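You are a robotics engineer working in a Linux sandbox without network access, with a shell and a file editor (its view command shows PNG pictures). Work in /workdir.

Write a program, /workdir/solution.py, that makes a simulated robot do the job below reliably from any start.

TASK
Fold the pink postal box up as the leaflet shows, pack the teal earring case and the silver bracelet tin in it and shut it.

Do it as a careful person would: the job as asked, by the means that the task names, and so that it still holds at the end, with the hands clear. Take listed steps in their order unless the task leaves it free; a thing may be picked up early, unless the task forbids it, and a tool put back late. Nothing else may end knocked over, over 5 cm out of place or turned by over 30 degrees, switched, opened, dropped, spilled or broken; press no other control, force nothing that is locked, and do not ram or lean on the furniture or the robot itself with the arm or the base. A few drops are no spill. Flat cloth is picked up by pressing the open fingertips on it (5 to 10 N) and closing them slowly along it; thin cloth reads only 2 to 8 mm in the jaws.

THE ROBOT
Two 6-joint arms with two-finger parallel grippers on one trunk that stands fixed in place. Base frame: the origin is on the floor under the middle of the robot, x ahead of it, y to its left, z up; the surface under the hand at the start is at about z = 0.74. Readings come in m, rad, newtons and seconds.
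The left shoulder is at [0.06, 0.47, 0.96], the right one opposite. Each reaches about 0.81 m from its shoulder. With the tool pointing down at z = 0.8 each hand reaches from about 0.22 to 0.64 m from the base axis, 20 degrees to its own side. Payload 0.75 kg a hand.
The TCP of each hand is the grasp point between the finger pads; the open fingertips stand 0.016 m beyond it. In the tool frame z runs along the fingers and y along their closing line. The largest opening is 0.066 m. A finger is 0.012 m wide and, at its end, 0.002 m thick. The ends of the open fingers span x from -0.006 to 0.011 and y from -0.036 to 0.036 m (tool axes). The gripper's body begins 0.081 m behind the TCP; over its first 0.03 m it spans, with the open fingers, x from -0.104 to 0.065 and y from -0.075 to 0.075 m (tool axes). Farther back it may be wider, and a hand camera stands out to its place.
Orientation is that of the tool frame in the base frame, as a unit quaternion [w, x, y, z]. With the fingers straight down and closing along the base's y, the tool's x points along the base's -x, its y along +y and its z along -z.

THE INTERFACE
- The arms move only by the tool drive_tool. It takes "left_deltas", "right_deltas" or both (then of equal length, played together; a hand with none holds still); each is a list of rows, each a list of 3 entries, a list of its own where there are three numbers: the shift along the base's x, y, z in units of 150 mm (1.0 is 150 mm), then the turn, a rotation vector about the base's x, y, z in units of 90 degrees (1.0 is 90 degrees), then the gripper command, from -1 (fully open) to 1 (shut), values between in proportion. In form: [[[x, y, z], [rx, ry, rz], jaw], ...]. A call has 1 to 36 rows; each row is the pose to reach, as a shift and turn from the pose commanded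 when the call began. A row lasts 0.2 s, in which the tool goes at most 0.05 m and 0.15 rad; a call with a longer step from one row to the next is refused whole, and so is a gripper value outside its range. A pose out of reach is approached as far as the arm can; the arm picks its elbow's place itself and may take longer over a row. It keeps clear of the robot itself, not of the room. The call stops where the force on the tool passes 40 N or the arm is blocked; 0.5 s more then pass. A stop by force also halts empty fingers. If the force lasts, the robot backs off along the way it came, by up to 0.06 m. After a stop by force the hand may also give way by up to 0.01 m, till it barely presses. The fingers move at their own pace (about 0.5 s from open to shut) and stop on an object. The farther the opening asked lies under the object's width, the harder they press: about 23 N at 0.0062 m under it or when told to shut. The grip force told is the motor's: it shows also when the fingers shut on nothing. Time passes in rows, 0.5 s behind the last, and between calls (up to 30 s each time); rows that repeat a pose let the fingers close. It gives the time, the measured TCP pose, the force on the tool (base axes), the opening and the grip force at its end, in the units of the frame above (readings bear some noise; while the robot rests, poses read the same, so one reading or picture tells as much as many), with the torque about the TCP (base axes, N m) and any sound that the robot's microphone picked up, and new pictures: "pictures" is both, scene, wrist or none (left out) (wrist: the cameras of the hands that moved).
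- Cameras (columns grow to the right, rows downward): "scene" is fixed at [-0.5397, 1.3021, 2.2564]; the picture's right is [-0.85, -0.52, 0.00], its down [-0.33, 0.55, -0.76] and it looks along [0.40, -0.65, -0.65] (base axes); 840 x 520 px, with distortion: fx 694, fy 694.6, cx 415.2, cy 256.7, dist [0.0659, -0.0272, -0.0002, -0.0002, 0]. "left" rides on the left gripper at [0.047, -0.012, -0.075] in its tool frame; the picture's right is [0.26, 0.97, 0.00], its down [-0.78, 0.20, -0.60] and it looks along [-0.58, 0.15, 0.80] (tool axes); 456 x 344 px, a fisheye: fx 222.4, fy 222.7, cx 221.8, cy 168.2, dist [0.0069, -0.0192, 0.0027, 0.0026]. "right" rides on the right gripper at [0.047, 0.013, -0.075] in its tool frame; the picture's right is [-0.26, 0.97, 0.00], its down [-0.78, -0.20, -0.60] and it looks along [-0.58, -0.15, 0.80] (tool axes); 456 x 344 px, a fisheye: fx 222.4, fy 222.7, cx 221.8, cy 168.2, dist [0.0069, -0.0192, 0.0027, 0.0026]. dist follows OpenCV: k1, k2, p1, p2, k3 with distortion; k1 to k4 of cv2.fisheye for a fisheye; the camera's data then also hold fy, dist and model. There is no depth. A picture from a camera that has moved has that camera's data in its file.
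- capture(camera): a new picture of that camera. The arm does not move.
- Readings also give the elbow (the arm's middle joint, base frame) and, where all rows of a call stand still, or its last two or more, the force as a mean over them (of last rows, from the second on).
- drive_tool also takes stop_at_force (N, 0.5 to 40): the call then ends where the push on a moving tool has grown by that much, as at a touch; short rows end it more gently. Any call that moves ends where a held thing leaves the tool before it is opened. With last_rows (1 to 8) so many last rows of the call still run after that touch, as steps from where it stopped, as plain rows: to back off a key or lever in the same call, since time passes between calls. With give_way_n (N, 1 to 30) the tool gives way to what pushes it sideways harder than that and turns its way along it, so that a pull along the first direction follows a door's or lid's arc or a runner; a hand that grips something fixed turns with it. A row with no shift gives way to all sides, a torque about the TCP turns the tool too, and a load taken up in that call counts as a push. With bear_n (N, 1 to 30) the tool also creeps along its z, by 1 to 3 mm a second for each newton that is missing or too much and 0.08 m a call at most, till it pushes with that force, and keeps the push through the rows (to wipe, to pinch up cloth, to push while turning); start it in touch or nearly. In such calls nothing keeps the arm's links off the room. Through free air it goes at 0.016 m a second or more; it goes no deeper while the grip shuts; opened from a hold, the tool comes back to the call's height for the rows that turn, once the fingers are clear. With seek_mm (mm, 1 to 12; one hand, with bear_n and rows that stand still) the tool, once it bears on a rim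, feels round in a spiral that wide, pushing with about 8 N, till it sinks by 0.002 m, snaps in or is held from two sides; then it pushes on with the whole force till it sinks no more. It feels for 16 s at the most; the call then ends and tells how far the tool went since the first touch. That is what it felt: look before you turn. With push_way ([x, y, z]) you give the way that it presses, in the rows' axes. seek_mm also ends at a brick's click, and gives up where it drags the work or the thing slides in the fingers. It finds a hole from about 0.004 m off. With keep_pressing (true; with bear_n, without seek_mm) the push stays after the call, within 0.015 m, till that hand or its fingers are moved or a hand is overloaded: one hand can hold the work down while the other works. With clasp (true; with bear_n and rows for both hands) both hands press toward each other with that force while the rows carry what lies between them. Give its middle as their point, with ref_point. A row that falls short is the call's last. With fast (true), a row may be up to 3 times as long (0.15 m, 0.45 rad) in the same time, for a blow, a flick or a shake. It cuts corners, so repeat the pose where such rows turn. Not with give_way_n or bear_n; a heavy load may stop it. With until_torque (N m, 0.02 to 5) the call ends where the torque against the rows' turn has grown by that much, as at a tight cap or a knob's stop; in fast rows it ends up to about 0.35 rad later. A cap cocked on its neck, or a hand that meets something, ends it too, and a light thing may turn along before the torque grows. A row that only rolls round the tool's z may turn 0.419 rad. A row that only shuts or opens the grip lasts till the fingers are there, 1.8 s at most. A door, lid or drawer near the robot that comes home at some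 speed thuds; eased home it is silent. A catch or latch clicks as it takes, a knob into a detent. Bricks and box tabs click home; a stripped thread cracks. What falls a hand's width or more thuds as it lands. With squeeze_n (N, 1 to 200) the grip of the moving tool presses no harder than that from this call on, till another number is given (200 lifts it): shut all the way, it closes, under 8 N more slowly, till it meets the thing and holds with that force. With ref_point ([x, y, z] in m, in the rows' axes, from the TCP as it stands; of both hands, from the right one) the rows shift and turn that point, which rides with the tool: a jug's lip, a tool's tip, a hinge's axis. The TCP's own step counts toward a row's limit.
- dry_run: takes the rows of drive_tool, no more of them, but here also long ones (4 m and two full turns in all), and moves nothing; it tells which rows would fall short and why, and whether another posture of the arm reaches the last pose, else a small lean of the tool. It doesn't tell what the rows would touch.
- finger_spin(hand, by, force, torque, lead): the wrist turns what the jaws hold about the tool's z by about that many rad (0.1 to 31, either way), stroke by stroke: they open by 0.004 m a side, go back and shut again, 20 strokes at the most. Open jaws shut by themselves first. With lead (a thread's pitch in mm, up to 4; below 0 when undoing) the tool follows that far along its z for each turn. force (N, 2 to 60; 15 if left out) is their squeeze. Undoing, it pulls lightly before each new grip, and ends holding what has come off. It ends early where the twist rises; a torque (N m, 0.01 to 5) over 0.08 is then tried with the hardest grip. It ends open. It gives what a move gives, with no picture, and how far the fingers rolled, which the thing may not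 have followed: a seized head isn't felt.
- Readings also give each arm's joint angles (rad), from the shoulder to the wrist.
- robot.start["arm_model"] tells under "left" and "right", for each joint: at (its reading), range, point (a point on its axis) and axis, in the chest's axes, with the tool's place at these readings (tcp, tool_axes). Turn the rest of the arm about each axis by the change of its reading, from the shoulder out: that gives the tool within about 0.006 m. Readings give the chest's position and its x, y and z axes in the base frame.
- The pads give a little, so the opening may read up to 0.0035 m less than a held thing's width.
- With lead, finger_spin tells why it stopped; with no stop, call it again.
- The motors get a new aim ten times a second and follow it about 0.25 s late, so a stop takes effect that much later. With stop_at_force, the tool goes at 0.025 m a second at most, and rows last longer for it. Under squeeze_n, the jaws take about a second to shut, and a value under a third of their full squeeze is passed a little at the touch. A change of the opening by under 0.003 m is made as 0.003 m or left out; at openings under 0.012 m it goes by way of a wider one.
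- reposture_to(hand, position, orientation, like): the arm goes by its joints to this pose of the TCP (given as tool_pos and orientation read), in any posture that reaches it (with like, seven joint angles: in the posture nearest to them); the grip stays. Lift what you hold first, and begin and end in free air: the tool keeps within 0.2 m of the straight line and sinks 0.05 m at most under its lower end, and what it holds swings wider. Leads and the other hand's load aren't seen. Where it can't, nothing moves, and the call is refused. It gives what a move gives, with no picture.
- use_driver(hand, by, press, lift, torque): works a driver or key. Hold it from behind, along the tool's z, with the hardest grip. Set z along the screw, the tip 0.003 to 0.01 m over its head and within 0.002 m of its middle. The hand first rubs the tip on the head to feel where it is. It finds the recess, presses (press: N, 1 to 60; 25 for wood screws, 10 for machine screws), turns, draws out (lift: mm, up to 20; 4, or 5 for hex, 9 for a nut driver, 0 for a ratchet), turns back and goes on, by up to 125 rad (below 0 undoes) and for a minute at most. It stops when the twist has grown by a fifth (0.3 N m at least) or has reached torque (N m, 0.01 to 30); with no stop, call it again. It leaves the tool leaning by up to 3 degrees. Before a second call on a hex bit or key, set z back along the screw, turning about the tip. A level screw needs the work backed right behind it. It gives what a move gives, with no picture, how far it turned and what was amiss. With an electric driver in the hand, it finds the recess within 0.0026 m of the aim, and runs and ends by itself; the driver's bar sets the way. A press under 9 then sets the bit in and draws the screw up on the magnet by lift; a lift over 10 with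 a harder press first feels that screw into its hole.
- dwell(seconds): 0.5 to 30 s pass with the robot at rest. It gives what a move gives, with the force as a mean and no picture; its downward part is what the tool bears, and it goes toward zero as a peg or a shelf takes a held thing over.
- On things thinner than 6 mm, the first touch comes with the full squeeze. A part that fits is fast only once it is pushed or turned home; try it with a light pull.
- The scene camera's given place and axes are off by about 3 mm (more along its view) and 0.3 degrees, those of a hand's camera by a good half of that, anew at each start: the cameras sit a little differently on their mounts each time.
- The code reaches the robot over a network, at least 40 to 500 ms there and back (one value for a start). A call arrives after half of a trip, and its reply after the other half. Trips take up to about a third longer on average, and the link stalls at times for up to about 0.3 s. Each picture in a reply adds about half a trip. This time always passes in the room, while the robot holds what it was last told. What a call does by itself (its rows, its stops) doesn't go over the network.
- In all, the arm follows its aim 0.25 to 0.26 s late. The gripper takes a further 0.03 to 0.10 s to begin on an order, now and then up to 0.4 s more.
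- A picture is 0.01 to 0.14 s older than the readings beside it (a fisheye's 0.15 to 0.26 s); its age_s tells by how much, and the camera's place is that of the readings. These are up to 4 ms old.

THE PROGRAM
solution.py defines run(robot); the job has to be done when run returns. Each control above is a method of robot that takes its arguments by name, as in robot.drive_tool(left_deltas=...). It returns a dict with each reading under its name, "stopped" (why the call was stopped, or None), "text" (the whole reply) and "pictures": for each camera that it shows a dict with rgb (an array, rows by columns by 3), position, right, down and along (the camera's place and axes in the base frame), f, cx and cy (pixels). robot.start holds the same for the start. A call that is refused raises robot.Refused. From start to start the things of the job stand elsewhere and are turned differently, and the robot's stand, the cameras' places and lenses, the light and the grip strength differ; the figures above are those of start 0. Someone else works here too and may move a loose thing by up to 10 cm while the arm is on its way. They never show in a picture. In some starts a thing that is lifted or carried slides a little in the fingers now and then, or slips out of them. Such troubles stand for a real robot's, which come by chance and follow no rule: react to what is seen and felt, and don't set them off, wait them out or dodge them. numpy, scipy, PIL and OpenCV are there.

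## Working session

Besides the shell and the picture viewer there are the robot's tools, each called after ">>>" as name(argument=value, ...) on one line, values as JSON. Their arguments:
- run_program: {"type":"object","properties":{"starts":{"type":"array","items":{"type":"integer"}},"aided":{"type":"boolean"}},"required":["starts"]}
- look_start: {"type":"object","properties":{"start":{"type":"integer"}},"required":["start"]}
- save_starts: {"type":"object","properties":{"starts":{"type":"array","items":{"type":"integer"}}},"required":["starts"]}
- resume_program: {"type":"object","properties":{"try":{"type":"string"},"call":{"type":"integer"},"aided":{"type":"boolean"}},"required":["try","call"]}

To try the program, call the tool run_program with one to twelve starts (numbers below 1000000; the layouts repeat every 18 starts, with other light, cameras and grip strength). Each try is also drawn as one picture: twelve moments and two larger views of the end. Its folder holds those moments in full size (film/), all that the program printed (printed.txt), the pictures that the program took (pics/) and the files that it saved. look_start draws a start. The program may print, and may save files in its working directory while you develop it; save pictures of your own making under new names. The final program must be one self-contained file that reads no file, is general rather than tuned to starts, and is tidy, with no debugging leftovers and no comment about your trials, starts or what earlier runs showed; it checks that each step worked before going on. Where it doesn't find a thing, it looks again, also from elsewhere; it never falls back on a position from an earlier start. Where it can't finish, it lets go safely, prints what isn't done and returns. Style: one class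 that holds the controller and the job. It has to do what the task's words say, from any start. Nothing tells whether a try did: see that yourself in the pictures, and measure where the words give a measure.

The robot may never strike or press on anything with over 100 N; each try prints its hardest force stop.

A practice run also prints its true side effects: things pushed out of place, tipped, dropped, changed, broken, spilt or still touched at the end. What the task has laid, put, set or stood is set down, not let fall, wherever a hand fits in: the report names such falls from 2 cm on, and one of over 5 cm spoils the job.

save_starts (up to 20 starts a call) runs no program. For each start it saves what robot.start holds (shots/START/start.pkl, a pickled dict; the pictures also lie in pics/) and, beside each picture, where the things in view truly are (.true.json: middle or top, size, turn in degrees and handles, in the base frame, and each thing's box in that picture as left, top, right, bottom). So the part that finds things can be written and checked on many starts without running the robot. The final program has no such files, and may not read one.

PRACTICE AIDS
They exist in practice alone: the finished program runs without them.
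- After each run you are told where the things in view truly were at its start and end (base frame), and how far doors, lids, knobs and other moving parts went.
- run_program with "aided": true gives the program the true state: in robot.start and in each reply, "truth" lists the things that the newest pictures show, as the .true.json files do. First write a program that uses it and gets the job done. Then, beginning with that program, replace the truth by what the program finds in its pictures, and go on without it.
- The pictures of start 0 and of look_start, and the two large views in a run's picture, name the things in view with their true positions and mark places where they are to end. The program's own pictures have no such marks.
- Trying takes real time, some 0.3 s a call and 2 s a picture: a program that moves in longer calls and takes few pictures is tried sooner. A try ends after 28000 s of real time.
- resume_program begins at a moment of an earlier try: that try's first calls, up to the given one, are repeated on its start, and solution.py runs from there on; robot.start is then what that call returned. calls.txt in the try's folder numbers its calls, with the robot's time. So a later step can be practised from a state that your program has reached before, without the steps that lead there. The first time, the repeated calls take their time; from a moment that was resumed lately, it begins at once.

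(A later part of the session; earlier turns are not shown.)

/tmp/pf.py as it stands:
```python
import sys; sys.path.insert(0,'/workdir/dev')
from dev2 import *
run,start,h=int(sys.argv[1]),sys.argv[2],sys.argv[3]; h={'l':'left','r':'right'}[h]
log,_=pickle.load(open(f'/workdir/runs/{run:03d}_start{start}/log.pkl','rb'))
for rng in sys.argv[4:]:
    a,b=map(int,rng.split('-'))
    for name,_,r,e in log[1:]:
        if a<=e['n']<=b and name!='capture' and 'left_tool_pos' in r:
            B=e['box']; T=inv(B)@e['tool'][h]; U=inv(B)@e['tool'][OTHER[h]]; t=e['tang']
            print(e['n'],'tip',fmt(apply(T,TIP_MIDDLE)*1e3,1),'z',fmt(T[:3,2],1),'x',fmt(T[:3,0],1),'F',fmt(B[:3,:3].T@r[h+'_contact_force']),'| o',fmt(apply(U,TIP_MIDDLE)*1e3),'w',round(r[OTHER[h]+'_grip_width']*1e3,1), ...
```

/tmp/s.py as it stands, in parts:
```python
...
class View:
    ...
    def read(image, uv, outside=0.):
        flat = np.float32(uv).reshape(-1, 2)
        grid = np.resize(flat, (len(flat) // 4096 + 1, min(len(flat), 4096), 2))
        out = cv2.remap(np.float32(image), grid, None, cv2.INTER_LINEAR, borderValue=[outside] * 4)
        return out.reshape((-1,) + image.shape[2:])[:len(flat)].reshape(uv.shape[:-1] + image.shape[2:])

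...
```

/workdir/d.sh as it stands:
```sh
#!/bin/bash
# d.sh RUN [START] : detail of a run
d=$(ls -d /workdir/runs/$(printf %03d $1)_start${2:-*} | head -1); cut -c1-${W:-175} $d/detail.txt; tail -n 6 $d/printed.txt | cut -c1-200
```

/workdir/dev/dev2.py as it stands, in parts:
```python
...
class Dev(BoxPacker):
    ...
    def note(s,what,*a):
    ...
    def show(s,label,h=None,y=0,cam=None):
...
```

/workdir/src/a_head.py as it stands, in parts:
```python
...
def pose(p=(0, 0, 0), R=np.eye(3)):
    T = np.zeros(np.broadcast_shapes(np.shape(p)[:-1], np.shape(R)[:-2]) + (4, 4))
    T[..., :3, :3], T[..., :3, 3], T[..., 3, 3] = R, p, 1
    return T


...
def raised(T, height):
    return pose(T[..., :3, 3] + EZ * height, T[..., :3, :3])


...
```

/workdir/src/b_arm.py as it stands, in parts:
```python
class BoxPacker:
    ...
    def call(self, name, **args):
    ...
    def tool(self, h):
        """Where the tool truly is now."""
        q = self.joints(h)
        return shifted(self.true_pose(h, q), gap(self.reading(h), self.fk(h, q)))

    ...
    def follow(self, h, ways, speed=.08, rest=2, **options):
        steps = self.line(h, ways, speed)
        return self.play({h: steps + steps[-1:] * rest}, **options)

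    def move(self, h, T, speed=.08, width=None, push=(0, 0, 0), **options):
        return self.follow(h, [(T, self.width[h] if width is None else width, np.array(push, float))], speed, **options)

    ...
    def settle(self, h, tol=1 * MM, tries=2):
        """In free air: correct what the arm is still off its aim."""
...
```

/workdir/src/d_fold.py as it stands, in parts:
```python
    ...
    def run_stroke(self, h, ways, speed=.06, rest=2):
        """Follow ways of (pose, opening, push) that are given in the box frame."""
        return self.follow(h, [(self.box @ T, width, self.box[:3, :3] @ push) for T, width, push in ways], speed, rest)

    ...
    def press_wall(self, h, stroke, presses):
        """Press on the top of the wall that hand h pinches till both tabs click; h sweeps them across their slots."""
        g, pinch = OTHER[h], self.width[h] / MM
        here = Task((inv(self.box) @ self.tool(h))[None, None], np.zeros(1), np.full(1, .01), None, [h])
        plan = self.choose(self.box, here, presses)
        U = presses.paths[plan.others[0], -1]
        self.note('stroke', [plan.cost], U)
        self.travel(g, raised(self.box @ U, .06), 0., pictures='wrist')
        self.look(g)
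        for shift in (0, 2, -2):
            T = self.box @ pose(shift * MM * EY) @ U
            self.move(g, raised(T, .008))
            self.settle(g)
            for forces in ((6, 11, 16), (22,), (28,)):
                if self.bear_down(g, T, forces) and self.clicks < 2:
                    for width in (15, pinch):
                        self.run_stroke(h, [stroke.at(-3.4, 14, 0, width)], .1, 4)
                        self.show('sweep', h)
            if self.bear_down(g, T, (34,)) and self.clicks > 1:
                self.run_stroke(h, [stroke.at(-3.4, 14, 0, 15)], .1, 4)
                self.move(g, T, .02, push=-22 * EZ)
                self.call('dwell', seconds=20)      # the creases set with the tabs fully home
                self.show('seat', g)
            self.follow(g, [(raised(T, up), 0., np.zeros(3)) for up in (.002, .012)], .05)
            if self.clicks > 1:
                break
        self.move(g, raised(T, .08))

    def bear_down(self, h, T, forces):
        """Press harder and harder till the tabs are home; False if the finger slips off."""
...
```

```bash
cd /workdir; python3 /tmp/pf.py 107 85 r 267-315 430-447
```

```text
267 tip 68.7,-60.0,74.8 z 0.1,-0.4,-0.9 x -0.8,0.5,-0.3 F 1,2,-0 | o -22,-56,16 w 8.4 Fo 1,-1,-1 | 90 60 120
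268 tip 69.0,-57.6,68.9 z 0.1,-0.4,-0.9 x -0.8,0.5,-0.3 F 3,6,-0 | o -22,-56,17 w 8.4 Fo 1,-0,-3 | 90 60 120
269 tip 69.1,-60.2,72.1 z 0.1,-0.4,-0.9 x -0.8,0.5,-0.3 F 0,0,-1 | o -22,-56,17 w 8.4 Fo 1,0,-3 | 90 60 120
270 tip 74.9,-60.2,58.9 z 0.1,-0.4,-0.9 x -0.8,0.5,-0.3 F 9,10,2 | o -22,-55,17 w 8.4 Fo 0,0,-2 | 90 60 120
271 tip 74.8,-60.2,58.5 z 0.1,-0.4,-0.9 x -0.8,0.5,-0.3 F 3,1,8 | o -22,-55,17 w 8.4 Fo 2,1,-3 | 90 60 120
272 tip 74.7,-60.2,58.4 z 0.1,-0.4,-0.9 x -0.8,0.5,-0.3 F 2,-1,12 | o -22,-55,17 w 8.4 Fo 1,1,-4 | 90 60 120
273 tip 73.5,-59.0,57.9 z 0.1,-0.4,-0.9 x -0.8,0.5,-0.3 F 0,-1,11 | o -23,-53,17 w 13.2 Fo -5,6,-3 | 90 52 122
274 tip 73.9,-59.2,57.9 z 0.1,-0.4,-0.9 x -0.8,0.5,-0.3 F 1,-1,11 | o -23,-55,17 w 8.4 Fo -0,3,1 | 90 58 121
275 tip 73.9,-59.1,57.8 z 0.1,-0.3,-0.9 x -0.8,0.5,-0.3 F -3,-7,15 | o -23,-55,17 w 8.4 Fo 0,3,-0 | 90 59 121
276 tip 73.4,-58.2,57.5 z 0.1,-0.3,-0.9 x -0.8,0.5,-0.2 F -3,-6,17 | o -23,-52,19 w 15.0 Fo 3,-3,-1 | 90 54 121
277 tip 73.6,-58.1,57.4 z 0.1,-0.3,-0.9 x -0.8,0.5,-0.2 F -3,-7,16 | o -23,-53,18 w 8.4 Fo -0,2,0 | 90 58 121
278 tip 73.6,-57.9,57.3 z 0.1,-0.3,-0.9 x -0.8,0.5,-0.2 F 4,4,20 | o -23,-53,18 w 8.4 Fo -0,2,-0 | 90 59 121
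279 tip 73.9,-57.5,57.5 z 0.1,-0.3,-0.9 x -0.8,0.5,-0.2 F 4,4,20 | o -23,-51,19 w 15.6 Fo 0,-1,1 | 90 53 119
280 tip 74.1,-57.4,57.4 z 0.1,-0.3,-0.9 x -0.8,0.5,-0.2 F 3,3,21 | o -23,-53,19 w 8.4 Fo 2,-0,1 | 90 58 121
281 tip 74.2,-57.2,57.3 z 0.1,-0.3,-0.9 x -0.8,0.5,-0.2 F 4,3,28 | o -22,-53,19 w 8.7 Fo 2,0,-1 | 90 59 121
282 tip 71.5,-60.7,71.9 z 0.1,-0.4,-0.9 x -0.8,0.5,-0.3 F -3,-7,-1 | o -22,-55,19 w 8.4 Fo -2,2,-0 | 90 60 120
283 tip 69.6,-58.2,66.6 z 0.1,-0.4,-0.9 x -0.8,0.5,-0.3 F -8,-12,-1 | o -22,-55,19 w 8.4 Fo -2,2,-0 | 90 60 120
284 tip 70.0,-58.3,73.1 z 0.1,-0.4,-0.9 x -0.8,0.5,-0.3 F -6,-9,-1 | o -22,-55,19 w 8.4 Fo -1,2,0 | 90 60 120
285 tip 70.0,-58.9,76.8 z 0.1,-0.4,-0.9 x -0.8,0.5,-0.3 F -0,-1,0 | o -22,-55,19 w 8.4 Fo -1,2,-0 | 90 60 120
286 tip 71.6,-54.7,62.1 z 0.1,-0.4,-0.9 x -0.8,0.5,-0.3 F 1,4,2 | o -22,-55,19 w 8.4 Fo -1,2,-0 | 90 60 120
287 tip 71.6,-51.9,60.5 z 0.1,-0.3,-0.9 x -0.8,0.5,-0.3 F 5,8,6 | o -22,-55,19 w 8.4 Fo -1,2,-0 | 90 60 120
288 tip 71.6,-52.1,60.4 z 0.1,-0.3,-0.9 x -0.8,0.5,-0.3 F 3,2,13 | o -22,-55,19 w 8.4 Fo -1,3,0 | 90 60 119
289 tip 71.3,-51.6,60.3 z 0.1,-0.3,-0.9 x -0.8,0.5,-0.3 F 5,6,11 | o -23,-51,19 w 14.4 Fo 0,-0,-0 | 90 61 112
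290 tip 71.2,-51.4,60.0 z 0.1,-0.3,-0.9 x -0.8,0.5,-0.2 F 5,6,10 | o -23,-53,19 w 8.4 Fo 0,0,-1 | 90 64 116
291 tip 71.1,-51.6,60.2 z 0.1,-0.3,-0.9 x -0.8,0.5,-0.3 F -5,-7,15 | o -23,-53,19 w 8.4 Fo 1,-1,-0 | 90 64 116
292 tip 71.1,-51.2,60.0 z 0.1,-0.3,-0.9 x -0.8,0.5,-0.2 F -4,-6,15 | o -22,-51,18 w 14.7 Fo -1,2,-1 | 90 66 107
293 tip 71.1,-50.7,59.7 z 0.1,-0.3,-0.9 x -0.8,0.5,-0.2 F -5,-7,16 | o -22,-53,19 w 8.4 Fo -5,7,0 | 90 66 113
294 tip 71.0,-50.7,59.7 z 0.1,-0.3,-0.9 x -0.8,0.5,-0.2 F 6,7,20 | o -22,-53,19 w 8.4 Fo -5,6,0 | 90 67 113
295 tip 71.0,-50.3,59.4 z 0.1,-0.3,-0.9 x -0.8,0.5,-0.2 F 5,5,21 | o -22,-51,19 w 15.0 Fo -0,-1,-1 | 90 69 109
296 tip 71.1,-50.2,59.4 z 0.1,-0.3,-0.9 x -0.8,0.5,-0.2 F 4,6,22 | o -22,-52,19 w 8.7 Fo -1,2,-0 | 90 70 110
297 tip 71.0,-50.1,59.3 z 0.1,-0.3,-0.9 x -0.8,0.5,-0.2 F 8,10,26 | o -22,-52,19 w 8.4 Fo -2,3,1 | 90 70 110
298 tip 69.5,-56.3,75.5 z 0.1,-0.4,-0.9 x -0.8,0.5,-0.3 F 3,3,-2 | o -22,-53,19 w 8.4 Fo -2,2,0 | 90 70 111
299 tip 69.0,-62.3,77.0 z 0.1,-0.4,-0.9 x -0.8,0.5,-0.3 F 3,2,0 | o -22,-53,19 w 8.4 Fo -1,2,1 | 90 69 111
300 tip 68.5,-59.5,68.4 z 0.1,-0.4,-0.9 x -0.8,0.5,-0.3 F 1,4,-1 | o -22,-53,19 w 8.4 Fo -2,3,-0 | 90 69 111
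301 tip 69.5,-63.1,72.4 z 0.1,-0.4,-0.9 x -0.8,0.5,-0.3 F 3,5,-2 | o -22,-53,19 w 8.4 Fo -1,1,-1 | 90 69 111
302 tip 73.4,-62.5,57.8 z 0.1,-0.4,-0.9 x -0.8,0.5,-0.3 F -3,-7,2 | o -22,-53,19 w 8.4 Fo -1,2,0 | 90 69 111
303 tip 73.8,-61.3,57.8 z 0.1,-0.4,-0.9 x -0.8,0.5,-0.3 F -8,-15,5 | o -22,-53,19 w 8.4 Fo -1,1,0 | 90 68 112
304 tip 74.0,-61.1,57.6 z 0.1,-0.4,-0.9 x -0.8,0.5,-0.3 F -1,-4,8 | o -21,-53,19 w 8.4 Fo -0,2,0 | 90 68 112
305 tip 74.6,-59.6,57.7 z 0.1,-0.3,-0.9 x -0.8,0.5,-0.3 F 2,2,8 | o -21,-51,19 w 15.0 Fo 3,-5,1 | 90 60 112
306 tip 74.6,-59.2,57.6 z 0.1,-0.3,-0.9 x -0.8,0.5,-0.3 F 3,3,9 | o -21,-53,19 w 8.4 Fo -2,5,-0 | 90 62 118
307 tip 74.6,-59.2,57.5 z 0.1,-0.3,-0.9 x -0.8,0.5,-0.3 F 3,0,15 | o -21,-53,19 w 8.4 Fo -1,4,-0 | 90 62 118
308 tip 74.5,-59.0,57.5 z 0.1,-0.3,-0.9 x -0.8,0.5,-0.2 F -0,-2,15 | o -22,-50,18 w 15.3 Fo 0,1,-1 | 90 60 114
309 tip 74.5,-58.8,57.4 z 0.1,-0.3,-0.9 x -0.8,0.5,-0.2 F -0,-2,15 | o -22,-52,18 w 8.4 Fo -3,6,-0 | 90 61 119
310 tip 74.5,-58.8,57.3 z 0.1,-0.3,-0.9 x -0.8,0.5,-0.2 F 3,4,22 | o -22,-52,18 w 8.4 Fo -2,4,0 | 90 61 119
311 tip 74.4,-58.8,57.3 z 0.1,-0.3,-0.9 x -0.8,0.5,-0.2 F 3,3,23 | o -22,-51,18 w 15.3 Fo -1,1,0 | 90 60 114
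312 tip 74.9,-59.1,57.3 z 0.1,-0.3,-0.9 x -0.8,0.5,-0.2 F 4,3,23 | o -22,-53,19 w 8.4 Fo 4,-4,1 | 90 61 119
313 tip 74.9,-59.4,57.3 z 0.1,-0.3,-0.9 x -0.8,0.5,-0.2 F -5,-8,29 | o -22,-54,19 w 8.4 Fo 5,-3,-0 | 90 61 119
314 tip 73.8,-65.3,77.7 z 0.1,-0.4,-0.9 x -0.8,0.5,-0.3 F 7,10,-0 | o -21,-55,19 w 8.4 Fo 3,-4,0 | 90 61 119
315 tip 73.8,-65.0,145.0 z 0.1,-0.4,-0.9 x -0.8,0.5,-0.3 F 5,8,-3 | o -21,-55,19 w 8.4 Fo 4,-3,0 | 90 61 119
430 tip 44.3,-57.6,71.7 z -0.3,-0.5,-0.8 x 0.9,-0.5,0.0 F 1,1,-0 | o -8,-58,16 w 8.7 Fo 0,1,-2 | 90 60 119
431 tip 45.4,-58.0,69.6 z -0.3,-0.5,-0.8 x 0.9,-0.5,0.0 F -3,-8,0 | o -8,-58,17 w 8.7 Fo -0,1,-3 | 90 60 119
432 tip 44.7,-56.9,69.7 z -0.3,-0.5,-0.8 x 0.9,-0.5,-0.0 F 0,1,-1 | o -8,-58,17 w 8.7 Fo -0,0,-2 | 90 60 119
433 tip 45.8,-56.5,62.9 z -0.3,-0.5,-0.8 x 0.9,-0.5,0.0 F 1,5,5 | o -8,-58,17 w 8.7 Fo -1,1,-4 | 90 61 119
434 tip 45.8,-56.1,62.7 z -0.3,-0.5,-0.8 x 0.9,-0.5,0.0 F 2,4,8 | o -8,-58,17 w 8.7 Fo -1,2,-4 | 90 61 119
435 tip 45.8,-55.9,62.5 z -0.3,-0.5,-0.8 x 0.9,-0.5,0.0 F 1,6,15 | o -8,-57,16 w 8.7 Fo -0,-0,-5 | 90 61 118
436 tip 46.0,-54.9,60.6 z -0.3,-0.5,-0.8 x 0.9,-0.5,0.0 F 2,4,14 | o -10,-55,19 w 15.0 Fo 5,-5,0 | 90 69 108
437 tip 45.9,-54.4,60.5 z -0.3,-0.5,-0.8 x 0.9,-0.5,-0.0 F 2,3,14 | o -10,-55,19 w 8.4 Fo -4,3,1 | 90 70 110
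438 tip 45.7,-53.7,60.5 z -0.3,-0.5,-0.8 x 0.9,-0.5,-0.0 F -2,-1,17 | o -10,-55,19 w 8.4 Fo -4,3,1 | 90 70 110
439 tip 45.7,-53.5,60.5 z -0.3,-0.5,-0.8 x 0.9,-0.5,-0.0 F -2,-3,17 | o -10,-52,19 w 14.7 Fo 6,-6,1 | 90 69 110
440 tip 46.0,-53.0,60.3 z -0.3,-0.5,-0.8 x 0.9,-0.5,-0.0 F -1,-1,19 | o -10,-53,19 w 8.7 Fo -0,1,1 | 90 70 110
441 tip 46.0,-52.9,60.1 z -0.3,-0.5,-0.8 x 0.9,-0.5,0.0 F 0,4,25 | o -10,-53,19 w 8.7 Fo -0,2,-0 | 90 72 109
442 tip 46.1,-51.7,58.8 z -0.3,-0.5,-0.8 x 0.9,-0.5,0.0 F -2,-3,24 | o -11,-50,18 w 14.7 Fo -2,1,-1 | 90 83 97
443 tip 46.2,-51.3,58.6 z -0.3,-0.5,-0.8 x 0.9,-0.5,0.0 F -2,-4,26 | o -11,-52,17 w 8.7 Fo -9,7,-0 | 90 84 96
444 tip 46.2,-51.1,58.4 z -0.3,-0.5,-0.8 x 0.9,-0.5,0.0 F -1,-4,24 | o -11,-51,19 w 14.7 Fo -4,3,-1 | 90 87 94
445 tip 46.3,-51.6,58.4 z -0.3,-0.5,-0.8 x 0.9,-0.5,-0.0 F 1,2,20 | o -11,-51,19 w 14.7 Fo -4,3,-1 | 90 88 93
446 tip 46.2,-51.9,58.3 z -0.3,-0.5,-0.8 x 0.9,-0.5,0.0 F -0,-1,22 | o -11,-51,19 w 14.7 Fo -1,1,1 | 90 88 93
447 tip 44.0,-58.7,70.0 z -0.3,-0.5,-0.8 x 0.9,-0.5,-0.0 F -5,-13,-3 | o -11,-51,19 w 14.7 Fo -1,1,-0 | 90 87 93
```

```bash
cd /workdir; python3 - <<'E'
import re
s=open('src/d_fold.py').read()
a=s.index("        for shift in (0, 2, -2):"); b=s.index("        self.move(g, raised(T, .08))\n\n    def bear_down")
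s=s[:a]+'''        shift = -self.tool(h)[:3, 3] @ self.box[:3, 1]
        for _ in range(6):
            T = self.box @ pose((shift + self.tool(h)[:3, 3] @ self.box[:3, 1]) * EY) @ U
            self.move(g, raised(T, .008))
            self.settle(g)
            for forces in ((6, 11, 16), (22,), (28,), (33,), (38,)):
                bears = self.bear_down(g, T, forces)
                for width in (15, pinch) if bears and self.clicks < 2 else ():
                    self.run_stroke(h, [stroke.at(-3.4, 14, 0, width)], .1, 4)
                    self.show('sweep', h)
            if bears and self.clicks > 1:
                self.run_stroke(h, [stroke.at(-3.4, 14, 0, 15)], .1, 4)
                self.move(g, T, .02, push=-24 * EZ)
                self.call('dwell', seconds=20)      # the creases set with the tabs fully home
            self.note('press', bears, self.clicks)
            self.follow(g, [(raised(T, up), 0., np.zeros(3)) for up in (.002, .012)], .05)
            if self.clicks > 1:
                break
            shift += 2.5 * MM if bears else -2 * MM
'''+s[b:]
s=s.replace('''        """Press on the top of the wall that hand h pinches till both tabs click; h sweeps them across their slots."""''','''        """Press on the top of the wall that hand h pinches till both tabs click; h sweeps them across their slots.
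        Each new try is nearer to the ridge's brink, unless the finger has slipped over it."""''')
open('src/d_fold.py','w').write(s)
E
python3 -c "import solution"
```

```text
(no output)
```

>>> resume_program(try="106_start85", call=236, aided=true)

```text
start 85: the program ran to its end; ended at 1092 s after 118 calls; force stops 1, the hardest at 42 N; side effects: none; picture: runs/108_start85/film.png
truly, at the start (base frame, m): pink postal box middle [0.318, 0.14, 0.741], turned -131.0 degrees; teal earring case middle [0.663, -0.146, 0.757], turned 71.0 degrees; pink postal box inside top [0.32, 0.139, 0.743], turned -131.0 degrees; silver bracelet tin middle [0.581, -0.108, 0.757], turned 65.0 degrees; pink postal box left side middle [0.394, 0.228, 0.741], turned to -0.0 degrees (shut 90.0, open 0.0); pink postal box left back ear middle [0.46, 0.17, 0.741], turned to 0.0 degrees (shut 90.0, open 0.0); pink postal box back wall middle [0.387, 0.081, 0.741], turned to -0.0 degrees (shut 90.0, open 0.0); pink postal box left front ear middle [0.327, 0.285, 0.741], turned to -0.0 degrees (shut 90.0, open 0.0); pink postal box front wall middle [0.25, 0.199, 0.741], turned to -0.0 degrees (shut 90.0, open 0.0); pink postal box left lid wing middle [0.521, 0.101, 0.741], turned to 0.0 degrees (shut 90.0, open 0.0); pink postal box lid middle [0.452, 0.025, 0.741], turned to -0.0 degrees (shut 90.0, open 0.0); pink postal box wall top middle [0.225, 0.221, 0.741], turned to -0.0 degrees (shut 90.0, open 0.0); pink postal box right side middle [0.243, 0.053, 0.741], turned to -0.0 degrees (shut 90.0, open 0.0); pink postal box right back ear middle [0.309, -0.005, 0.741], turned to 0.0 degrees (shut 90.0, open 0.0); pink postal box inner wall middle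 [0.201, 0.241, 0.741], turned to -0.0 degrees (shut 90.0, open 0.0); pink postal box right front ear middle [0.177, 0.11, 0.741], turned to -0.0 degrees (shut 90.0, open 0.0)
truly, at the end (base frame, m): pink postal box middle [0.345, 0.143, 0.741], turned -157.0 degrees; teal earring case middle [0.663, -0.146, 0.757], turned 71.0 degrees; pink postal box inside top [0.346, 0.141, 0.743], turned -157.0 degrees; silver bracelet tin middle [0.581, -0.108, 0.757], turned 65.0 degrees; pink postal box right lid wing middle [0.32, -0.062, 0.742], turned to 0.4 degrees (shut 90.0, open 0.0); pink postal box right back ear middle [0.315, 0.068, 0.771], turned to 92.0 degrees (shut 90.0, open 0.0); pink postal box wall top middle [0.322, 0.197, 0.8], turned to 83.2 degrees (shut 90.0, open 0.0); pink postal box left back ear middle [0.42, 0.112, 0.771], turned to 90.4 degrees (shut 90.0, open 0.0); pink postal box right side middle [0.265, 0.109, 0.771], turned to 89.6 degrees (shut 90.0, open 0.0); pink postal box lid middle [0.414, -0.019, 0.741], turned to -0.0 degrees (shut 90.0, open 0.0); pink postal box back wall middle [0.38, 0.059, 0.742], turned to 0.0 degrees (shut 90.0, open 0.0); pink postal box inner wall middle [0.324, 0.193, 0.772], turned to 96.0 degrees (shut 90.0, open 0.0); pink postal box front wall middle [0.321, 0.2, 0.771], turned to 89.6 degrees (shut 90.0, open 0.0); pink postal box right front ear middle [0.269, 0.174, 0.771], turned to 89.6 degrees (shut 90.0, open 0.0); pink postal box left side middle [0.425, 0.177, 0.771], turned to 89.8 degrees (shut 90.0, open 0.0); pink postal box lid flap middle [0.445, -0.094, 0.742], turned to 0.1 degrees (shut 90.0, open 0.0)
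truly, parts that move: pink postal box left side turns from 90 (shut) to 0 (open) degrees: -0 at the start, -0 to 91.9 on the way, 89.8 at the end; pink postal box left back ear turns from 90 (shut) to 0 (open) degrees: 0 at the start, 0 to 91.1 on the way, 90.4 at the end; pink postal box back wall turns from 90 (shut) to 0 (open) degrees: -0 at the start, -0.8 to 2.1 on the way, 0 at the end; pink postal box left front ear turns from 90 (shut) to 0 (open) degrees: -0 at the start, -0 to 90.1 on the way, 89.6 at the end; pink postal box front wall turns from 90 (shut) to 0 (open) degrees: -0 at the start, -0 to 90.5 on the way, 89.6 at the end; pink postal box left lid wing turns from 90 (shut) to 0 (open) degrees: 0 at the start, 0 to 0.2 on the way, 0.2 at the end; pink postal box lid turns from 90 (shut) to 0 (open) degrees: -0 at the start, -0.3 to 0.2 on the way, -0 at the end; pink postal box wall top turns from 90 (shut) to 0 (open) degrees: -0 at the start, -0 to 84.3 on the way, 83.2 at the end
pressing the inner wall home: stopped in row 3 (right hand): the force on the tool passed its limit at 42 N (the readings are from after the stop); the commanded pose is now the measured one
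```

>>> resume_program(try="102_start56", call=239, aided=true)

```text
start 56: the program ran to its end; ended at 1048 s after 115 calls; force stops 1, the hardest at 40 N; side effects: none; picture: runs/109_start56/film.png
truly, at the start (base frame, m): pink postal box middle [0.432, 0.089, 0.741], turned -164.0 degrees; teal earring case middle [0.324, -0.427, 0.757], turned -34.0 degrees; pink postal box inside top [0.432, 0.087, 0.743], turned -164.0 degrees; silver bracelet tin middle [0.381, -0.358, 0.757], turned -40.0 degrees; grey order pad middle [0.353, -0.392, 0.744], turned -40.0 degrees; pink postal box right side middle [0.321, 0.057, 0.741], turned to -0.0 degrees (shut 90.0, open 0.0); pink postal box right back ear middle [0.345, -0.027, 0.741], turned to 0.0 degrees (shut 90.0, open 0.0); pink postal box right front ear middle [0.297, 0.141, 0.741], turned to -0.0 degrees (shut 90.0, open 0.0); pink postal box right lid wing middle [0.382, -0.112, 0.741], turned to 0.0 degrees (shut 90.0, open 0.0); pink postal box back wall middle [0.457, 0.001, 0.741], turned to -0.0 degrees (shut 90.0, open 0.0); pink postal box front wall middle [0.407, 0.176, 0.741], turned to -0.0 degrees (shut 90.0, open 0.0); pink postal box wall top middle [0.398, 0.207, 0.741], turned to -0.0 degrees (shut 90.0, open 0.0); pink postal box lid middle [0.48, -0.081, 0.741], turned to -0.0 degrees (shut 90.0, open 0.0); pink postal box inner wall middle [0.389, 0.238, 0.741], turned to -0.0 degrees (shut 90.0, open 0.0); pink postal box lid flap middle [0.503, -0.158, 0.741], turned to -0.0 degrees (shut 90.0, open 0.0); pink postal box left side middle [0.543, 0.121, 0.741], turned to -0.0 degrees (shut 90.0, open 0.0)
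truly, at the end (base frame, m): pink postal box middle [0.412, 0.087, 0.742], turned -171.0 degrees; pink postal box inside top [0.413, 0.086, 0.743], turned -171.0 degrees; silver bracelet tin middle [0.381, -0.358, 0.757], turned -40.0 degrees; pink postal box lid middle [0.441, -0.086, 0.742], turned to -0.0 degrees (shut 90.0, open 0.0); pink postal box right lid wing middle [0.34, -0.106, 0.742], turned to 0.5 degrees (shut 90.0, open 0.0); pink postal box lid flap middle [0.454, -0.166, 0.742], turned to 0.0 degrees (shut 90.0, open 0.0); pink postal box right side middle [0.327, 0.073, 0.771], turned to 89.1 degrees (shut 90.0, open 0.0); pink postal box right back ear middle [0.365, 0.021, 0.771], turned to 90.9 degrees (shut 90.0, open 0.0); pink postal box back wall middle [0.427, -0.002, 0.742], turned to 0.0 degrees (shut 90.0, open 0.0); pink postal box wall top middle [0.403, 0.145, 0.8], turned to 85.2 degrees (shut 90.0, open 0.0); pink postal box inner wall middle [0.404, 0.141, 0.771], turned to 94.1 degrees (shut 90.0, open 0.0); pink postal box left lid wing middle [0.543, -0.073, 0.742], turned to 0.4 degrees (shut 90.0, open 0.0); pink postal box front wall middle [0.402, 0.149, 0.771], turned to 89.5 degrees (shut 90.0, open 0.0); pink postal box left back ear middle [0.478, 0.038, 0.77], turned to 88.4 degrees (shut 90.0, open 0.0); pink postal box left side middle [0.497, 0.101, 0.771], turned to 91.2 degrees (shut 90.0, open 0.0); grey order pad middle [0.353, -0.392, 0.744], turned -40.0 degrees
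truly, parts that move: pink postal box right side turns from 90 (shut) to 0 (open) degrees: -0 at the start, -0 to 90 on the way, 89.1 at the end; pink postal box right back ear turns from 90 (shut) to 0 (open) degrees: 0 at the start, 0 to 91.1 on the way, 90.9 at the end; pink postal box right front ear turns from 90 (shut) to 0 (open) degrees: -0 at the start, -0 to 94.4 on the way, 89.6 at the end; pink postal box right lid wing turns from 90 (shut) to 0 (open) degrees: 0 at the start, 0 to 0.5 on the way, 0.5 at the end; pink postal box back wall turns from 90 (shut) to 0 (open) degrees: -0 at the start, -0.5 to 0.8 on the way, 0 at the end; pink postal box front wall turns from 90 (shut) to 0 (open) degrees: -0 at the start, -0.1 to 90.7 on the way, 89.5 at the end; pink postal box wall top turns from 90 (shut) to 0 (open) degrees: -0 at the start, -0 to 86.3 on the way, 85.2 at the end; pink postal box lid turns from 90 (shut) to 0 (open) degrees: -0 at the start, -0.2 to 0.1 on the way, -0 at the end
pressing the inner wall home: stopped in row 3 (right hand): the force on the tool passed its limit at 40 N (the readings are from after the stop); the commanded pose is now the measured one
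```

>>> resume_program(try="106_start71", call=243, aided=true)

```text
start 71: the program ran to its end; ended at 918 s after 58 calls; force stops 0; side effects: none; picture: runs/110_start71/film.png
truly, at the start (base frame, m): pink postal box middle [0.305, 0.269, 0.741], turned -158.0 degrees; teal earring case middle [0.579, -0.133, 0.757], turned -24.0 degrees; pink postal box inside top [0.306, 0.267, 0.743], turned -158.0 degrees; silver bracelet tin middle [0.625, -0.055, 0.757], turned -30.0 degrees; pink postal box left back ear middle [0.445, 0.231, 0.741], turned to 0.0 degrees (shut 90.0, open 0.0); pink postal box left side middle [0.412, 0.313, 0.741], turned to -0.0 degrees (shut 90.0, open 0.0); pink postal box back wall middle [0.339, 0.185, 0.741], turned to -0.0 degrees (shut 90.0, open 0.0); pink postal box left lid wing middle [0.468, 0.142, 0.741], turned to 0.0 degrees (shut 90.0, open 0.0); pink postal box lid middle [0.372, 0.106, 0.741], turned to -0.0 degrees (shut 90.0, open 0.0); pink postal box left front ear middle [0.379, 0.394, 0.741], turned to -0.0 degrees (shut 90.0, open 0.0); pink postal box front wall middle [0.271, 0.353, 0.741], turned to -0.0 degrees (shut 90.0, open 0.0); leaflet middle [0.53, 0.446, 0.873], turned -32.0 degrees; pink postal box right back ear middle [0.231, 0.144, 0.741], turned to 0.0 degrees (shut 90.0, open 0.0); pink postal box wall top middle [0.258, 0.383, 0.741], turned to -0.0 degrees (shut 90.0, open 0.0); pink postal box right side middle [0.198, 0.225, 0.741], turned to -0.0 degrees (shut 90.0, open 0.0); pink postal box right lid wing middle [0.278, 0.064, 0.741], turned to 0.0 degrees (shut 90.0, open 0.0)
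truly, at the end (base frame, m): pink postal box middle [0.418, -0.002, 0.741], turned -28.0 degrees; teal earring case middle [0.579, -0.133, 0.757], turned -24.0 degrees; pink postal box inside top [0.419, -0.001, 0.743], turned -28.0 degrees; silver bracelet tin middle [0.625, -0.055, 0.757], turned -30.0 degrees; pink postal box left back ear middle [0.393, 0.075, 0.771], turned to 91.6 degrees (shut 90.0, open 0.0); pink postal box right side middle [0.495, -0.042, 0.771], turned to 89.0 degrees (shut 90.0, open 0.0); pink postal box wall top middle [0.391, -0.054, 0.8], turned to 83.2 degrees (shut 90.0, open 0.0); pink postal box left side middle [0.341, 0.038, 0.771], turned to 89.0 degrees (shut 90.0, open 0.0); pink postal box inner wall middle [0.393, -0.051, 0.772], turned to 96.0 degrees (shut 90.0, open 0.0); pink postal box back wall middle [0.46, 0.078, 0.742], turned to 0.0 degrees (shut 90.0, open 0.0); pink postal box front wall middle [0.389, -0.057, 0.771], turned to 89.5 degrees (shut 90.0, open 0.0); pink postal box right back ear middle [0.497, 0.025, 0.771], turned to 84.8 degrees (shut 90.0, open 0.0); pink postal box left front ear middle [0.34, -0.027, 0.771], turned to 89.6 degrees (shut 90.0, open 0.0); grey order pad middle [0.602, -0.094, 0.744], turned -30.0 degrees; pink postal box lid middle [0.499, 0.154, 0.742], turned to -0.0 degrees (shut 90.0, open 0.0); pink postal box left lid wing middle [0.409, 0.204, 0.742], turned to 0.3 degrees (shut 90.0, open 0.0)
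truly, parts that move: pink postal box left back ear turns from 90 (shut) to 0 (open) degrees: 0 at the start, -65.9 to 156.6 on the way, 91.6 at the end; pink postal box left side turns from 90 (shut) to 0 (open) degrees: -0 at the start, -0 to 157.2 on the way, 89 at the end; pink postal box back wall turns from 90 (shut) to 0 (open) degrees: -0 at the start, -0.5 to 0.3 on the way, 0 at the end; pink postal box left lid wing turns from 90 (shut) to 0 (open) degrees: 0 at the start, 0 to 0.4 on the way, 0.3 at the end; pink postal box lid turns from 90 (shut) to 0 (open) degrees: -0 at the start, -0.2 to 0.2 on the way, -0 at the end; pink postal box left front ear turns from 90 (shut) to 0 (open) degrees: -0 at the start, -65.9 to 155.2 on the way, 89.6 at the end; pink postal box front wall turns from 90 (shut) to 0 (open) degrees: -0 at the start, -0.1 to 90.5 on the way, 89.5 at the end; pink postal box right back ear turns from 90 (shut) to 0 (open) degrees: 0 at the start, -39.3 to 152.3 on the way, 84.8 at the end
```

```bash
cd /workdir; for r in 108 109 110; do ./d.sh $r | grep -v "look\|held thing" | cut -c1-130; done; python3 /tmp/pf.py 108 85 r 267-310 | cut -d' ' -f1-3,8-30
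```

```text
== locking the inner wall #236 t=784 real=0
plan left 5.4 at 0.33,0.09,192
  stroke -30,0,-20,1 hold -1,29 z -0.1,-0.8,-0.6
  stroke 3 hold 73,-62 z 0.1,-0.4,-0.9
   >> 284 stopped in row 3 (right hand): the force on the tool passed its limit at 42 N (the readings are from after the stop); th
off #286 right 0 [ 0.   0.7 10.8 11.   5.3  4.1  1.   1.   1.   1.4 16.7 23.  19.1  9.1 15.2  5.5  2.4  4.1]
wary #296 front 0.0 53
  inspect #296  sh 0.83 n 353 err 0,2,0,-0.7 front=53(52) top=57(39)! inner=57(74)!
== locking the inner wall #296 t=917 real=72
slide #296 left 0.0 by 0.02,0.06,12
  inspect #306  sh 0.84 n 440 err 2,2,0,-0.3 top=57(39)! inner=57(74)!
plan left 2.8 at 0.35,0.15,203
  stroke -15,0,-30,1 hold -0,34 z -0.1,-0.6,-0.8
  stroke 1 hold 41,-56 z -0.3,-0.5,-0.8
   >> 342 heard: click, click
press #346 True 2
  inspect #354  sh 0.87 n 451 err 0,1,0,-0.4 top=90(83)! inner=90(96)!
END 354 t 1090.2 real 151
pressing the inner wall home: stopped in row 3 (right hand): the force on the tool passed its limit at 42 N (the readings are from
== locking the inner wall #239 t=769 real=0
slide #239 left 0.0 by -0.00,0.09,0
  inspect #251  sh 0.87 n 536 err -2,4,0,-0.8 top=10(5)! inner=10(15)! eF-=91(88)
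plan left 1.6 at 0.42,0.10,191
  stroke -30,0,-20,1 hold -0,34 z -0.1,-0.6,-0.8
  stroke 0 hold 45,-61 z -0.4,-0.4,-0.8
   >> 295 stopped in row 3 (right hand): the force on the tool passed its limit at 40 N (the readings are from after the stop); th
off #297 right 0 [ 0.   0.9 16.1 14.5  6.7  2.6  1.   1.   1.   2.2 19.1 20.5  6.5  4.4  2.   2.   2.1  2.8]
  inspect #310  sh 0.90 n 479 err -4,4,0,-0.4 front=51(52) top=55(37)! inner=55(71)! eF+=91(88)
== locking the inner wall #310 t=932 real=91
plan left 1.5 at 0.42,0.09,190
  stroke -15,0,-30,1 hold -0,34 z -0.1,-0.6,-0.8
  stroke 0 hold 63,-54 z -0.5,-0.2,-0.8
   >> 342 heard: click, click
press #346 True 2
  inspect #354  sh 0.87 n 382 err -3,2,0,-0.5 top=90(85)! inner=90(94)!
END 354 t 1047.4 real 144
pressing the inner wall home: stopped in row 3 (right hand): the force on the tool passed its limit at 40 N (the readings are from
== locking the inner wall #243 t=762 real=0
slide #243 left 0.0 by 0.02,-0.06,24
  inspect #254  sh 0.82 n 466 err 3,-3,0,-0.5 top=12(3)! inner=12(20)!
plan right 2.3 at 0.41,-0.01,330
  stroke 30,0,20,-1 hold 24,37 z 0.3,-0.6,-0.7
  stroke 0 hold -68,-61 z 0.1,-0.1,-1.0
   >> 290 heard: click, click
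press #294 True 2
  inspect #301  sh 0.81 n 402 err 3,-3,0,-0.4 top=90(83)! inner=90(96)!
END 301 t 916.9 real 78
267 tip 72.0,-60.8,71.7 F 7,10,-1 | o -20,-58,15 w 8.4 Fo 1,-1,-2 | 90 59 120
268 tip 68.9,-60.0,69.6 F 3,3,-1 | o -20,-58,15 w 8.4 Fo 1,-1,-2 | 90 59 120
269 tip 67.9,-60.7,71.7 F -4,-7,-2 | o -21,-58,15 w 8.4 Fo 1,-1,-2 | 90 60 120
270 tip 70.1,-57.4,62.5 F 8,13,2 | o -21,-58,15 w 8.4 Fo 1,-0,-3 | 90 60 120
271 tip 69.8,-57.9,62.3 F 3,6,9 | o -22,-58,16 w 8.4 Fo 0,-0,-3 | 90 60 119
272 tip 69.7,-57.7,62.2 F 2,3,13 | o -22,-58,16 w 8.4 Fo 1,0,-3 | 90 60 119
273 tip 68.6,-56.4,61.4 F 0,2,11 | o -23,-54,17 w 14.4 Fo 0,1,-0 | 90 63 111
274 tip 68.6,-56.1,61.1 F 1,1,13 | o -23,-56,17 w 8.7 Fo -1,2,0 | 90 65 115
275 tip 68.5,-55.9,61.1 F -1,-2,16 | o -23,-56,17 w 8.7 Fo -1,2,-1 | 90 65 114
276 tip 68.9,-55.6,61.0 F -1,-2,16 | o -24,-52,17 w 15.3 Fo -3,2,1 | 90 66 106
277 tip 69.2,-55.1,60.8 F 0,-0,15 | o -24,-55,17 w 8.7 Fo 1,-1,1 | 90 67 112
278 tip 69.4,-55.2,60.7 F 2,2,23 | o -24,-56,17 w 8.7 Fo 4,-3,1 | 90 68 112
279 tip 69.2,-55.0,60.5 F 1,1,21 | o -24,-53,16 w 14.7 Fo 0,-2,-1 | 90 69 107
280 tip 69.4,-54.5,60.5 F 0,1,23 | o -24,-54,16 w 8.4 Fo -3,4,0 | 90 70 110
281 tip 69.2,-54.4,60.5 F 2,4,27 | o -24,-54,16 w 8.4 Fo -3,4,-1 | 90 70 110
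282 tip 69.2,-54.5,60.5 F 2,3,28 | o -24,-52,17 w 15.6 Fo -1,-1,-1 | 90 70 109
283 tip 69.2,-54.2,60.5 F 2,2,28 | o -24,-54,17 w 8.7 Fo -0,1,-1 | 90 70 110
284 tip 70.4,-53.1,60.0 F 3,3,-0 | o -25,-55,17 w 8.7 Fo -1,2,2 | 90 70 110
285 tip 70.2,-53.1,60.1 F 2,3,-0 | o -25,-55,17 w 8.7 Fo 0,-1,1 | 90 69 111
286 tip 70.1,-53.7,60.2 F -4,-6,-1 | o -25,-55,17 w 8.7 Fo 0,-1,-0 | 90 69 111
287 tip 63.9,-32.3,173.7 F -8,-11,1 | o -26,-56,17 w 8.4 Fo -0,-1,-1 | 90 68 112
288 tip -2.8,32.4,87.3 F -1,0,0 | o -26,-55,17 w 8.4 Fo -1,-1,-0 | 90 68 112
289 tip -1.2,32.0,16.0 F -1,-1,0 | o -27,-58,17 w 8.4 Fo 1,0,0 | 90 67 113
290 tip -5.0,32.1,5.5 F -4,-3,18 | o -27,-58,17 w 8.4 Fo 2,-1,-0 | 90 67 113
291 tip -4.8,33.2,5.4 F -4,-4,20 | o -26,-109,130 w 64.5 Fo 1,-1,-4 | 52 39 74
292 tip 0.6,30.4,84.9 F -7,-6,-6 | o -26,-109,131 w 64.5 Fo -0,-1,-4 | 52 39 74
293 tip 57.2,-8.8,156.8 F 7,8,-2 | o -27,-108,132 w 64.5 Fo -0,-0,-3 | 52 39 74
294 tip 56.2,-9.9,157.3 F -1,-1,-1 | o -19,-98,168 w 64.5 Fo -3,3,-0 | 52 39 74
297 tip 129.7,496.0,327.0 F 1,-1,-1 | o -16,-99,168 w 64.5 Fo -2,1,0 | 52 39 74
298 tip 129.6,496.0,327.0 F -0,-0,-1 | o -85,-0,89 w 40.5 Fo 3,-4,-1 | 52 39 74
299 tip 126.4,497.0,327.9 F 1,-0,-0 | o -84,-1,28 w 40.5 Fo 4,-6,0 | 52 39 74
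300 tip 126.5,497.1,327.9 F 1,-0,0 | o -85,-0,29 w 1.8 Fo -1,1,1 | 52 39 74
301 tip 126.5,497.1,327.9 F 1,-0,1 | o -115,-74,30 w 1.8 Fo 2,-2,-1 | 52 39 74
302 tip 271.7,505.7,327.0 F 0,1,0 | o -86,-1,98 w 39.9 Fo -3,4,-1 | 52 39 74
303 tip 271.7,505.7,327.0 F 0,-0,0 | o 73,12,128 w 65.7 Fo 0,4,1 | 52 39 74
304 tip -1.5,188.8,61.5 F -0,0,0 | o 73,12,128 w 65.7 Fo 1,3,0 | 52 39 74
307 tip -1.8,189.8,61.8 F -1,0,0 | o -54,-264,325 w 65.7 Fo 2,-0,-2 | 52 39 74
308 tip 21.8,50.7,135.3 F 11,6,-0 | o -55,-264,325 w 65.7 Fo 2,0,1 | 52 39 74
309 tip -2.3,30.4,87.6 F -1,-0,0 | o -55,-264,325 w 65.7 Fo 1,-1,-0 | 52 39 74
310 tip 0.6,31.3,16.8 F 5,4,1 | o -56,-263,325 w 65.7 Fo 2,1,0 | 52 39 74
```

```bash
cd /workdir; sed -i 's/^run,start,h=/OFF=0; run,start,h=/' /tmp/pf.py; python3 /tmp/pf.py 109 56 r 279-295 335-346;  python3 /tmp/pf.py 108 85 r 333-345
```

```text
279 tip -2.5,33.6,86.0 z -0.1,-0.5,-0.8 x -0.1,-0.8,0.6 F -2,-1,-4 | o -27,-56,17 w 8.4 Fo -8,6,-1 | 90 60 120
280 tip 45.2,-57.6,123.4 z -0.4,-0.4,-0.8 x -0.0,0.9,-0.4 F -7,-10,-1 | o -26,-55,17 w 8.4 Fo -5,6,-2 | 90 60 120
281 tip 45.1,-57.3,73.6 z -0.4,-0.4,-0.8 x -0.0,0.9,-0.4 F -5,-8,-1 | o -25,-56,19 w 8.4 Fo -5,4,-2 | 90 60 120
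282 tip 46.1,-56.0,68.9 z -0.4,-0.4,-0.8 x -0.0,0.9,-0.4 F -1,-2,-2 | o -25,-56,19 w 8.4 Fo -4,4,-2 | 90 60 119
283 tip 45.4,-56.3,71.3 z -0.4,-0.4,-0.8 x -0.0,0.9,-0.4 F 2,2,-2 | o -25,-56,19 w 8.4 Fo -4,4,-2 | 90 60 119
284 tip 44.7,-56.2,68.1 z -0.4,-0.4,-0.8 x -0.0,0.9,-0.4 F 3,4,6 | o -25,-56,19 w 8.4 Fo -5,2,-3 | 90 60 119
285 tip 44.7,-56.0,67.8 z -0.4,-0.4,-0.8 x 0.0,0.9,-0.4 F 4,7,12 | o -25,-56,18 w 8.4 Fo -3,4,-2 | 90 61 119
286 tip 44.7,-55.6,67.8 z -0.4,-0.4,-0.8 x 0.0,0.9,-0.4 F 4,3,16 | o -25,-56,19 w 8.4 Fo -3,2,-1 | 90 61 119
287 tip 44.8,-55.1,67.3 z -0.4,-0.4,-0.8 x 0.0,0.9,-0.4 F 3,4,14 | o -25,-52,21 w 16.0 Fo -2,1,3 | 90 66 106
288 tip 44.7,-54.4,67.2 z -0.4,-0.3,-0.8 x 0.0,0.9,-0.4 F 3,4,17 | o -25,-53,20 w 8.8 Fo 0,-1,-1 | 90 67 113
289 tip 44.9,-54.4,67.1 z -0.4,-0.3,-0.8 x 0.0,0.9,-0.4 F 4,5,21 | o -25,-53,21 w 8.8 Fo 2,-3,-1 | 90 68 112
290 tip 44.9,-54.3,67.0 z -0.4,-0.3,-0.8 x 0.0,0.9,-0.4 F 2,3,20 | o -24,-50,20 w 15.2 Fo 4,-3,0 | 90 69 103
291 tip 44.7,-53.7,67.0 z -0.4,-0.3,-0.8 x 0.0,0.9,-0.4 F 3,4,20 | o -24,-51,20 w 9.6 Fo -0,1,0 | 90 69 110
292 tip 44.8,-53.8,66.9 z -0.4,-0.3,-0.8 x 0.0,0.9,-0.4 F -3,-6,26 | o -24,-51,20 w 9.6 Fo -0,2,0 | 90 69 110
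293 tip 44.8,-53.6,66.8 z -0.4,-0.3,-0.8 x 0.0,0.9,-0.4 F -4,-5,26 | o -24,-49,18 w 15.2 Fo -4,4,-0 | 90 69 110
294 tip 45.0,-53.3,66.8 z -0.4,-0.3,-0.8 x 0.0,0.9,-0.4 F -2,-5,26 | o -24,-50,18 w 9.6 Fo 0,0,0 | 90 69 110
295 tip 41.7,-50.9,69.0 z -0.4,-0.3,-0.8 x 0.0,0.9,-0.4 F 6,10,-1 | o -24,-51,18 w 8.8 Fo 2,-3,1 | 90 70 110
335 tip 65.6,-57.8,71.2 z -0.5,-0.2,-0.8 x 0.3,-0.9,0.0 F -5,-10,-1 | o -11,-59,15 w 8.4 Fo 0,1,-0 | 90 61 118
336 tip 66.2,-57.1,66.3 z -0.5,-0.2,-0.8 x 0.3,-0.9,0.0 F -1,-3,7 | o -12,-59,15 w 8.4 Fo -0,-1,-0 | 90 61 118
337 tip 66.0,-57.1,66.0 z -0.5,-0.2,-0.8 x 0.3,-0.9,0.0 F 3,7,11 | o -12,-59,15 w 8.4 Fo 1,1,0 | 90 62 118
338 tip 66.2,-57.1,65.9 z -0.5,-0.2,-0.8 x 0.3,-0.9,0.0 F -4,-10,15 | o -12,-59,15 w 8.4 Fo 1,-1,-0 | 90 62 118
339 tip 65.8,-55.5,64.8 z -0.5,-0.2,-0.8 x 0.3,-0.9,0.0 F -5,-10,14 | o -14,-54,18 w 16.0 Fo -4,2,-1 | 90 69 107
340 tip 66.1,-55.1,64.7 z -0.5,-0.2,-0.8 x 0.3,-0.9,0.0 F -4,-8,14 | o -14,-56,17 w 8.8 Fo -6,5,-0 | 90 70 110
341 tip 66.5,-54.3,63.9 z -0.5,-0.2,-0.8 x 0.3,-0.9,0.0 F 1,3,18 | o -13,-56,17 w 8.8 Fo -6,5,-0 | 90 76 104
342 tip 66.5,-54.1,63.5 z -0.5,-0.2,-0.8 x 0.3,-0.9,0.0 F -0,-0,19 | o -12,-53,19 w 14.8 Fo 4,-5,1 | 90 80 99
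343 tip 66.7,-54.0,63.2 z -0.5,-0.2,-0.8 x 0.3,-0.9,0.0 F -0,-1,19 | o -12,-54,19 w 9.2 Fo 3,-3,-1 | 90 81 99
344 tip 66.7,-53.9,63.2 z -0.5,-0.2,-0.8 x 0.3,-0.9,0.0 F -1,-0,19 | o -10,-52,20 w 15.2 Fo 7,-7,1 | 90 81 98
345 tip 66.7,-53.9,62.9 z -0.5,-0.2,-0.8 x 0.3,-0.9,0.0 F -7,-12,23 | o -10,-52,20 w 15.2 Fo 7,-7,1 | 90 83 96
346 tip 67.2,-53.1,62.7 z -0.5,-0.2,-0.8 x 0.3,-0.9,0.0 F -3,-5,21 | o -11,-51,20 w 15.2 Fo 0,-2,1 | 90 86 94
333 tip 43.1,-59.5,70.3 z -0.3,-0.5,-0.8 x 0.9,-0.5,0.0 F -5,-5,-0 | o -10,-58,15 w 8.7 Fo -2,1,-3 | 90 60 119
334 tip 45.4,-56.3,64.9 z -0.3,-0.5,-0.8 x 0.9,-0.5,-0.0 F 3,4,-2 | o -10,-58,15 w 8.7 Fo -0,0,-2 | 90 60 119
335 tip 44.2,-59.4,73.9 z -0.3,-0.5,-0.8 x 0.9,-0.5,-0.0 F -2,-1,-1 | o -10,-57,15 w 8.7 Fo -1,1,-2 | 90 60 119
336 tip 46.8,-58.8,62.6 z -0.3,-0.5,-0.8 x 0.9,-0.5,0.0 F -5,-5,3 | o -11,-58,15 w 8.7 Fo -0,2,-3 | 90 61 119
337 tip 47.4,-58.2,62.3 z -0.3,-0.5,-0.8 x 0.9,-0.5,0.0 F -5,-5,7 | o -10,-57,15 w 8.7 Fo 0,0,-4 | 90 61 119
338 tip 48.9,-57.1,62.2 z -0.3,-0.5,-0.8 x 0.9,-0.5,0.0 F 2,0,10 | o -8,-56,16 w 8.7 Fo 1,3,-4 | 90 61 118
339 tip 49.8,-55.3,60.3 z -0.3,-0.5,-0.8 x 0.9,-0.5,0.0 F -1,-1,11 | o -9,-53,17 w 15.0 Fo 4,-5,0 | 90 69 104
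340 tip 49.7,-54.8,60.3 z -0.3,-0.5,-0.8 x 0.9,-0.5,0.0 F -1,0,11 | o -10,-54,17 w 8.4 Fo -2,4,-1 | 90 70 111
341 tip 50.0,-54.2,60.3 z -0.3,-0.5,-0.8 x 0.9,-0.5,0.0 F 2,2,15 | o -9,-54,17 w 8.4 Fo -2,5,-4 | 90 69 111
342 tip 50.0,-53.1,59.2 z -0.3,-0.5,-0.8 x 0.9,-0.5,0.0 F 1,1,16 | o -9,-52,19 w 15.3 Fo 2,-3,1 | 90 81 98
343 tip 50.1,-53.0,59.1 z -0.3,-0.5,-0.8 x 0.9,-0.5,0.0 F -9,-8,16 | o -9,-53,19 w 8.4 Fo -2,3,-1 | 90 82 98
344 tip 50.0,-52.8,59.0 z -0.3,-0.5,-0.8 x 0.9,-0.5,0.0 F -8,-7,17 | o -10,-50,17 w 14.4 Fo -1,0,-1 | 90 82 98
345 tip 50.1,-52.7,58.7 z -0.3,-0.5,-0.8 x 0.9,-0.5,0.0 F -8,-8,18 | o -10,-50,17 w 14.4 Fo 0,1,0 | 90 84 96
```

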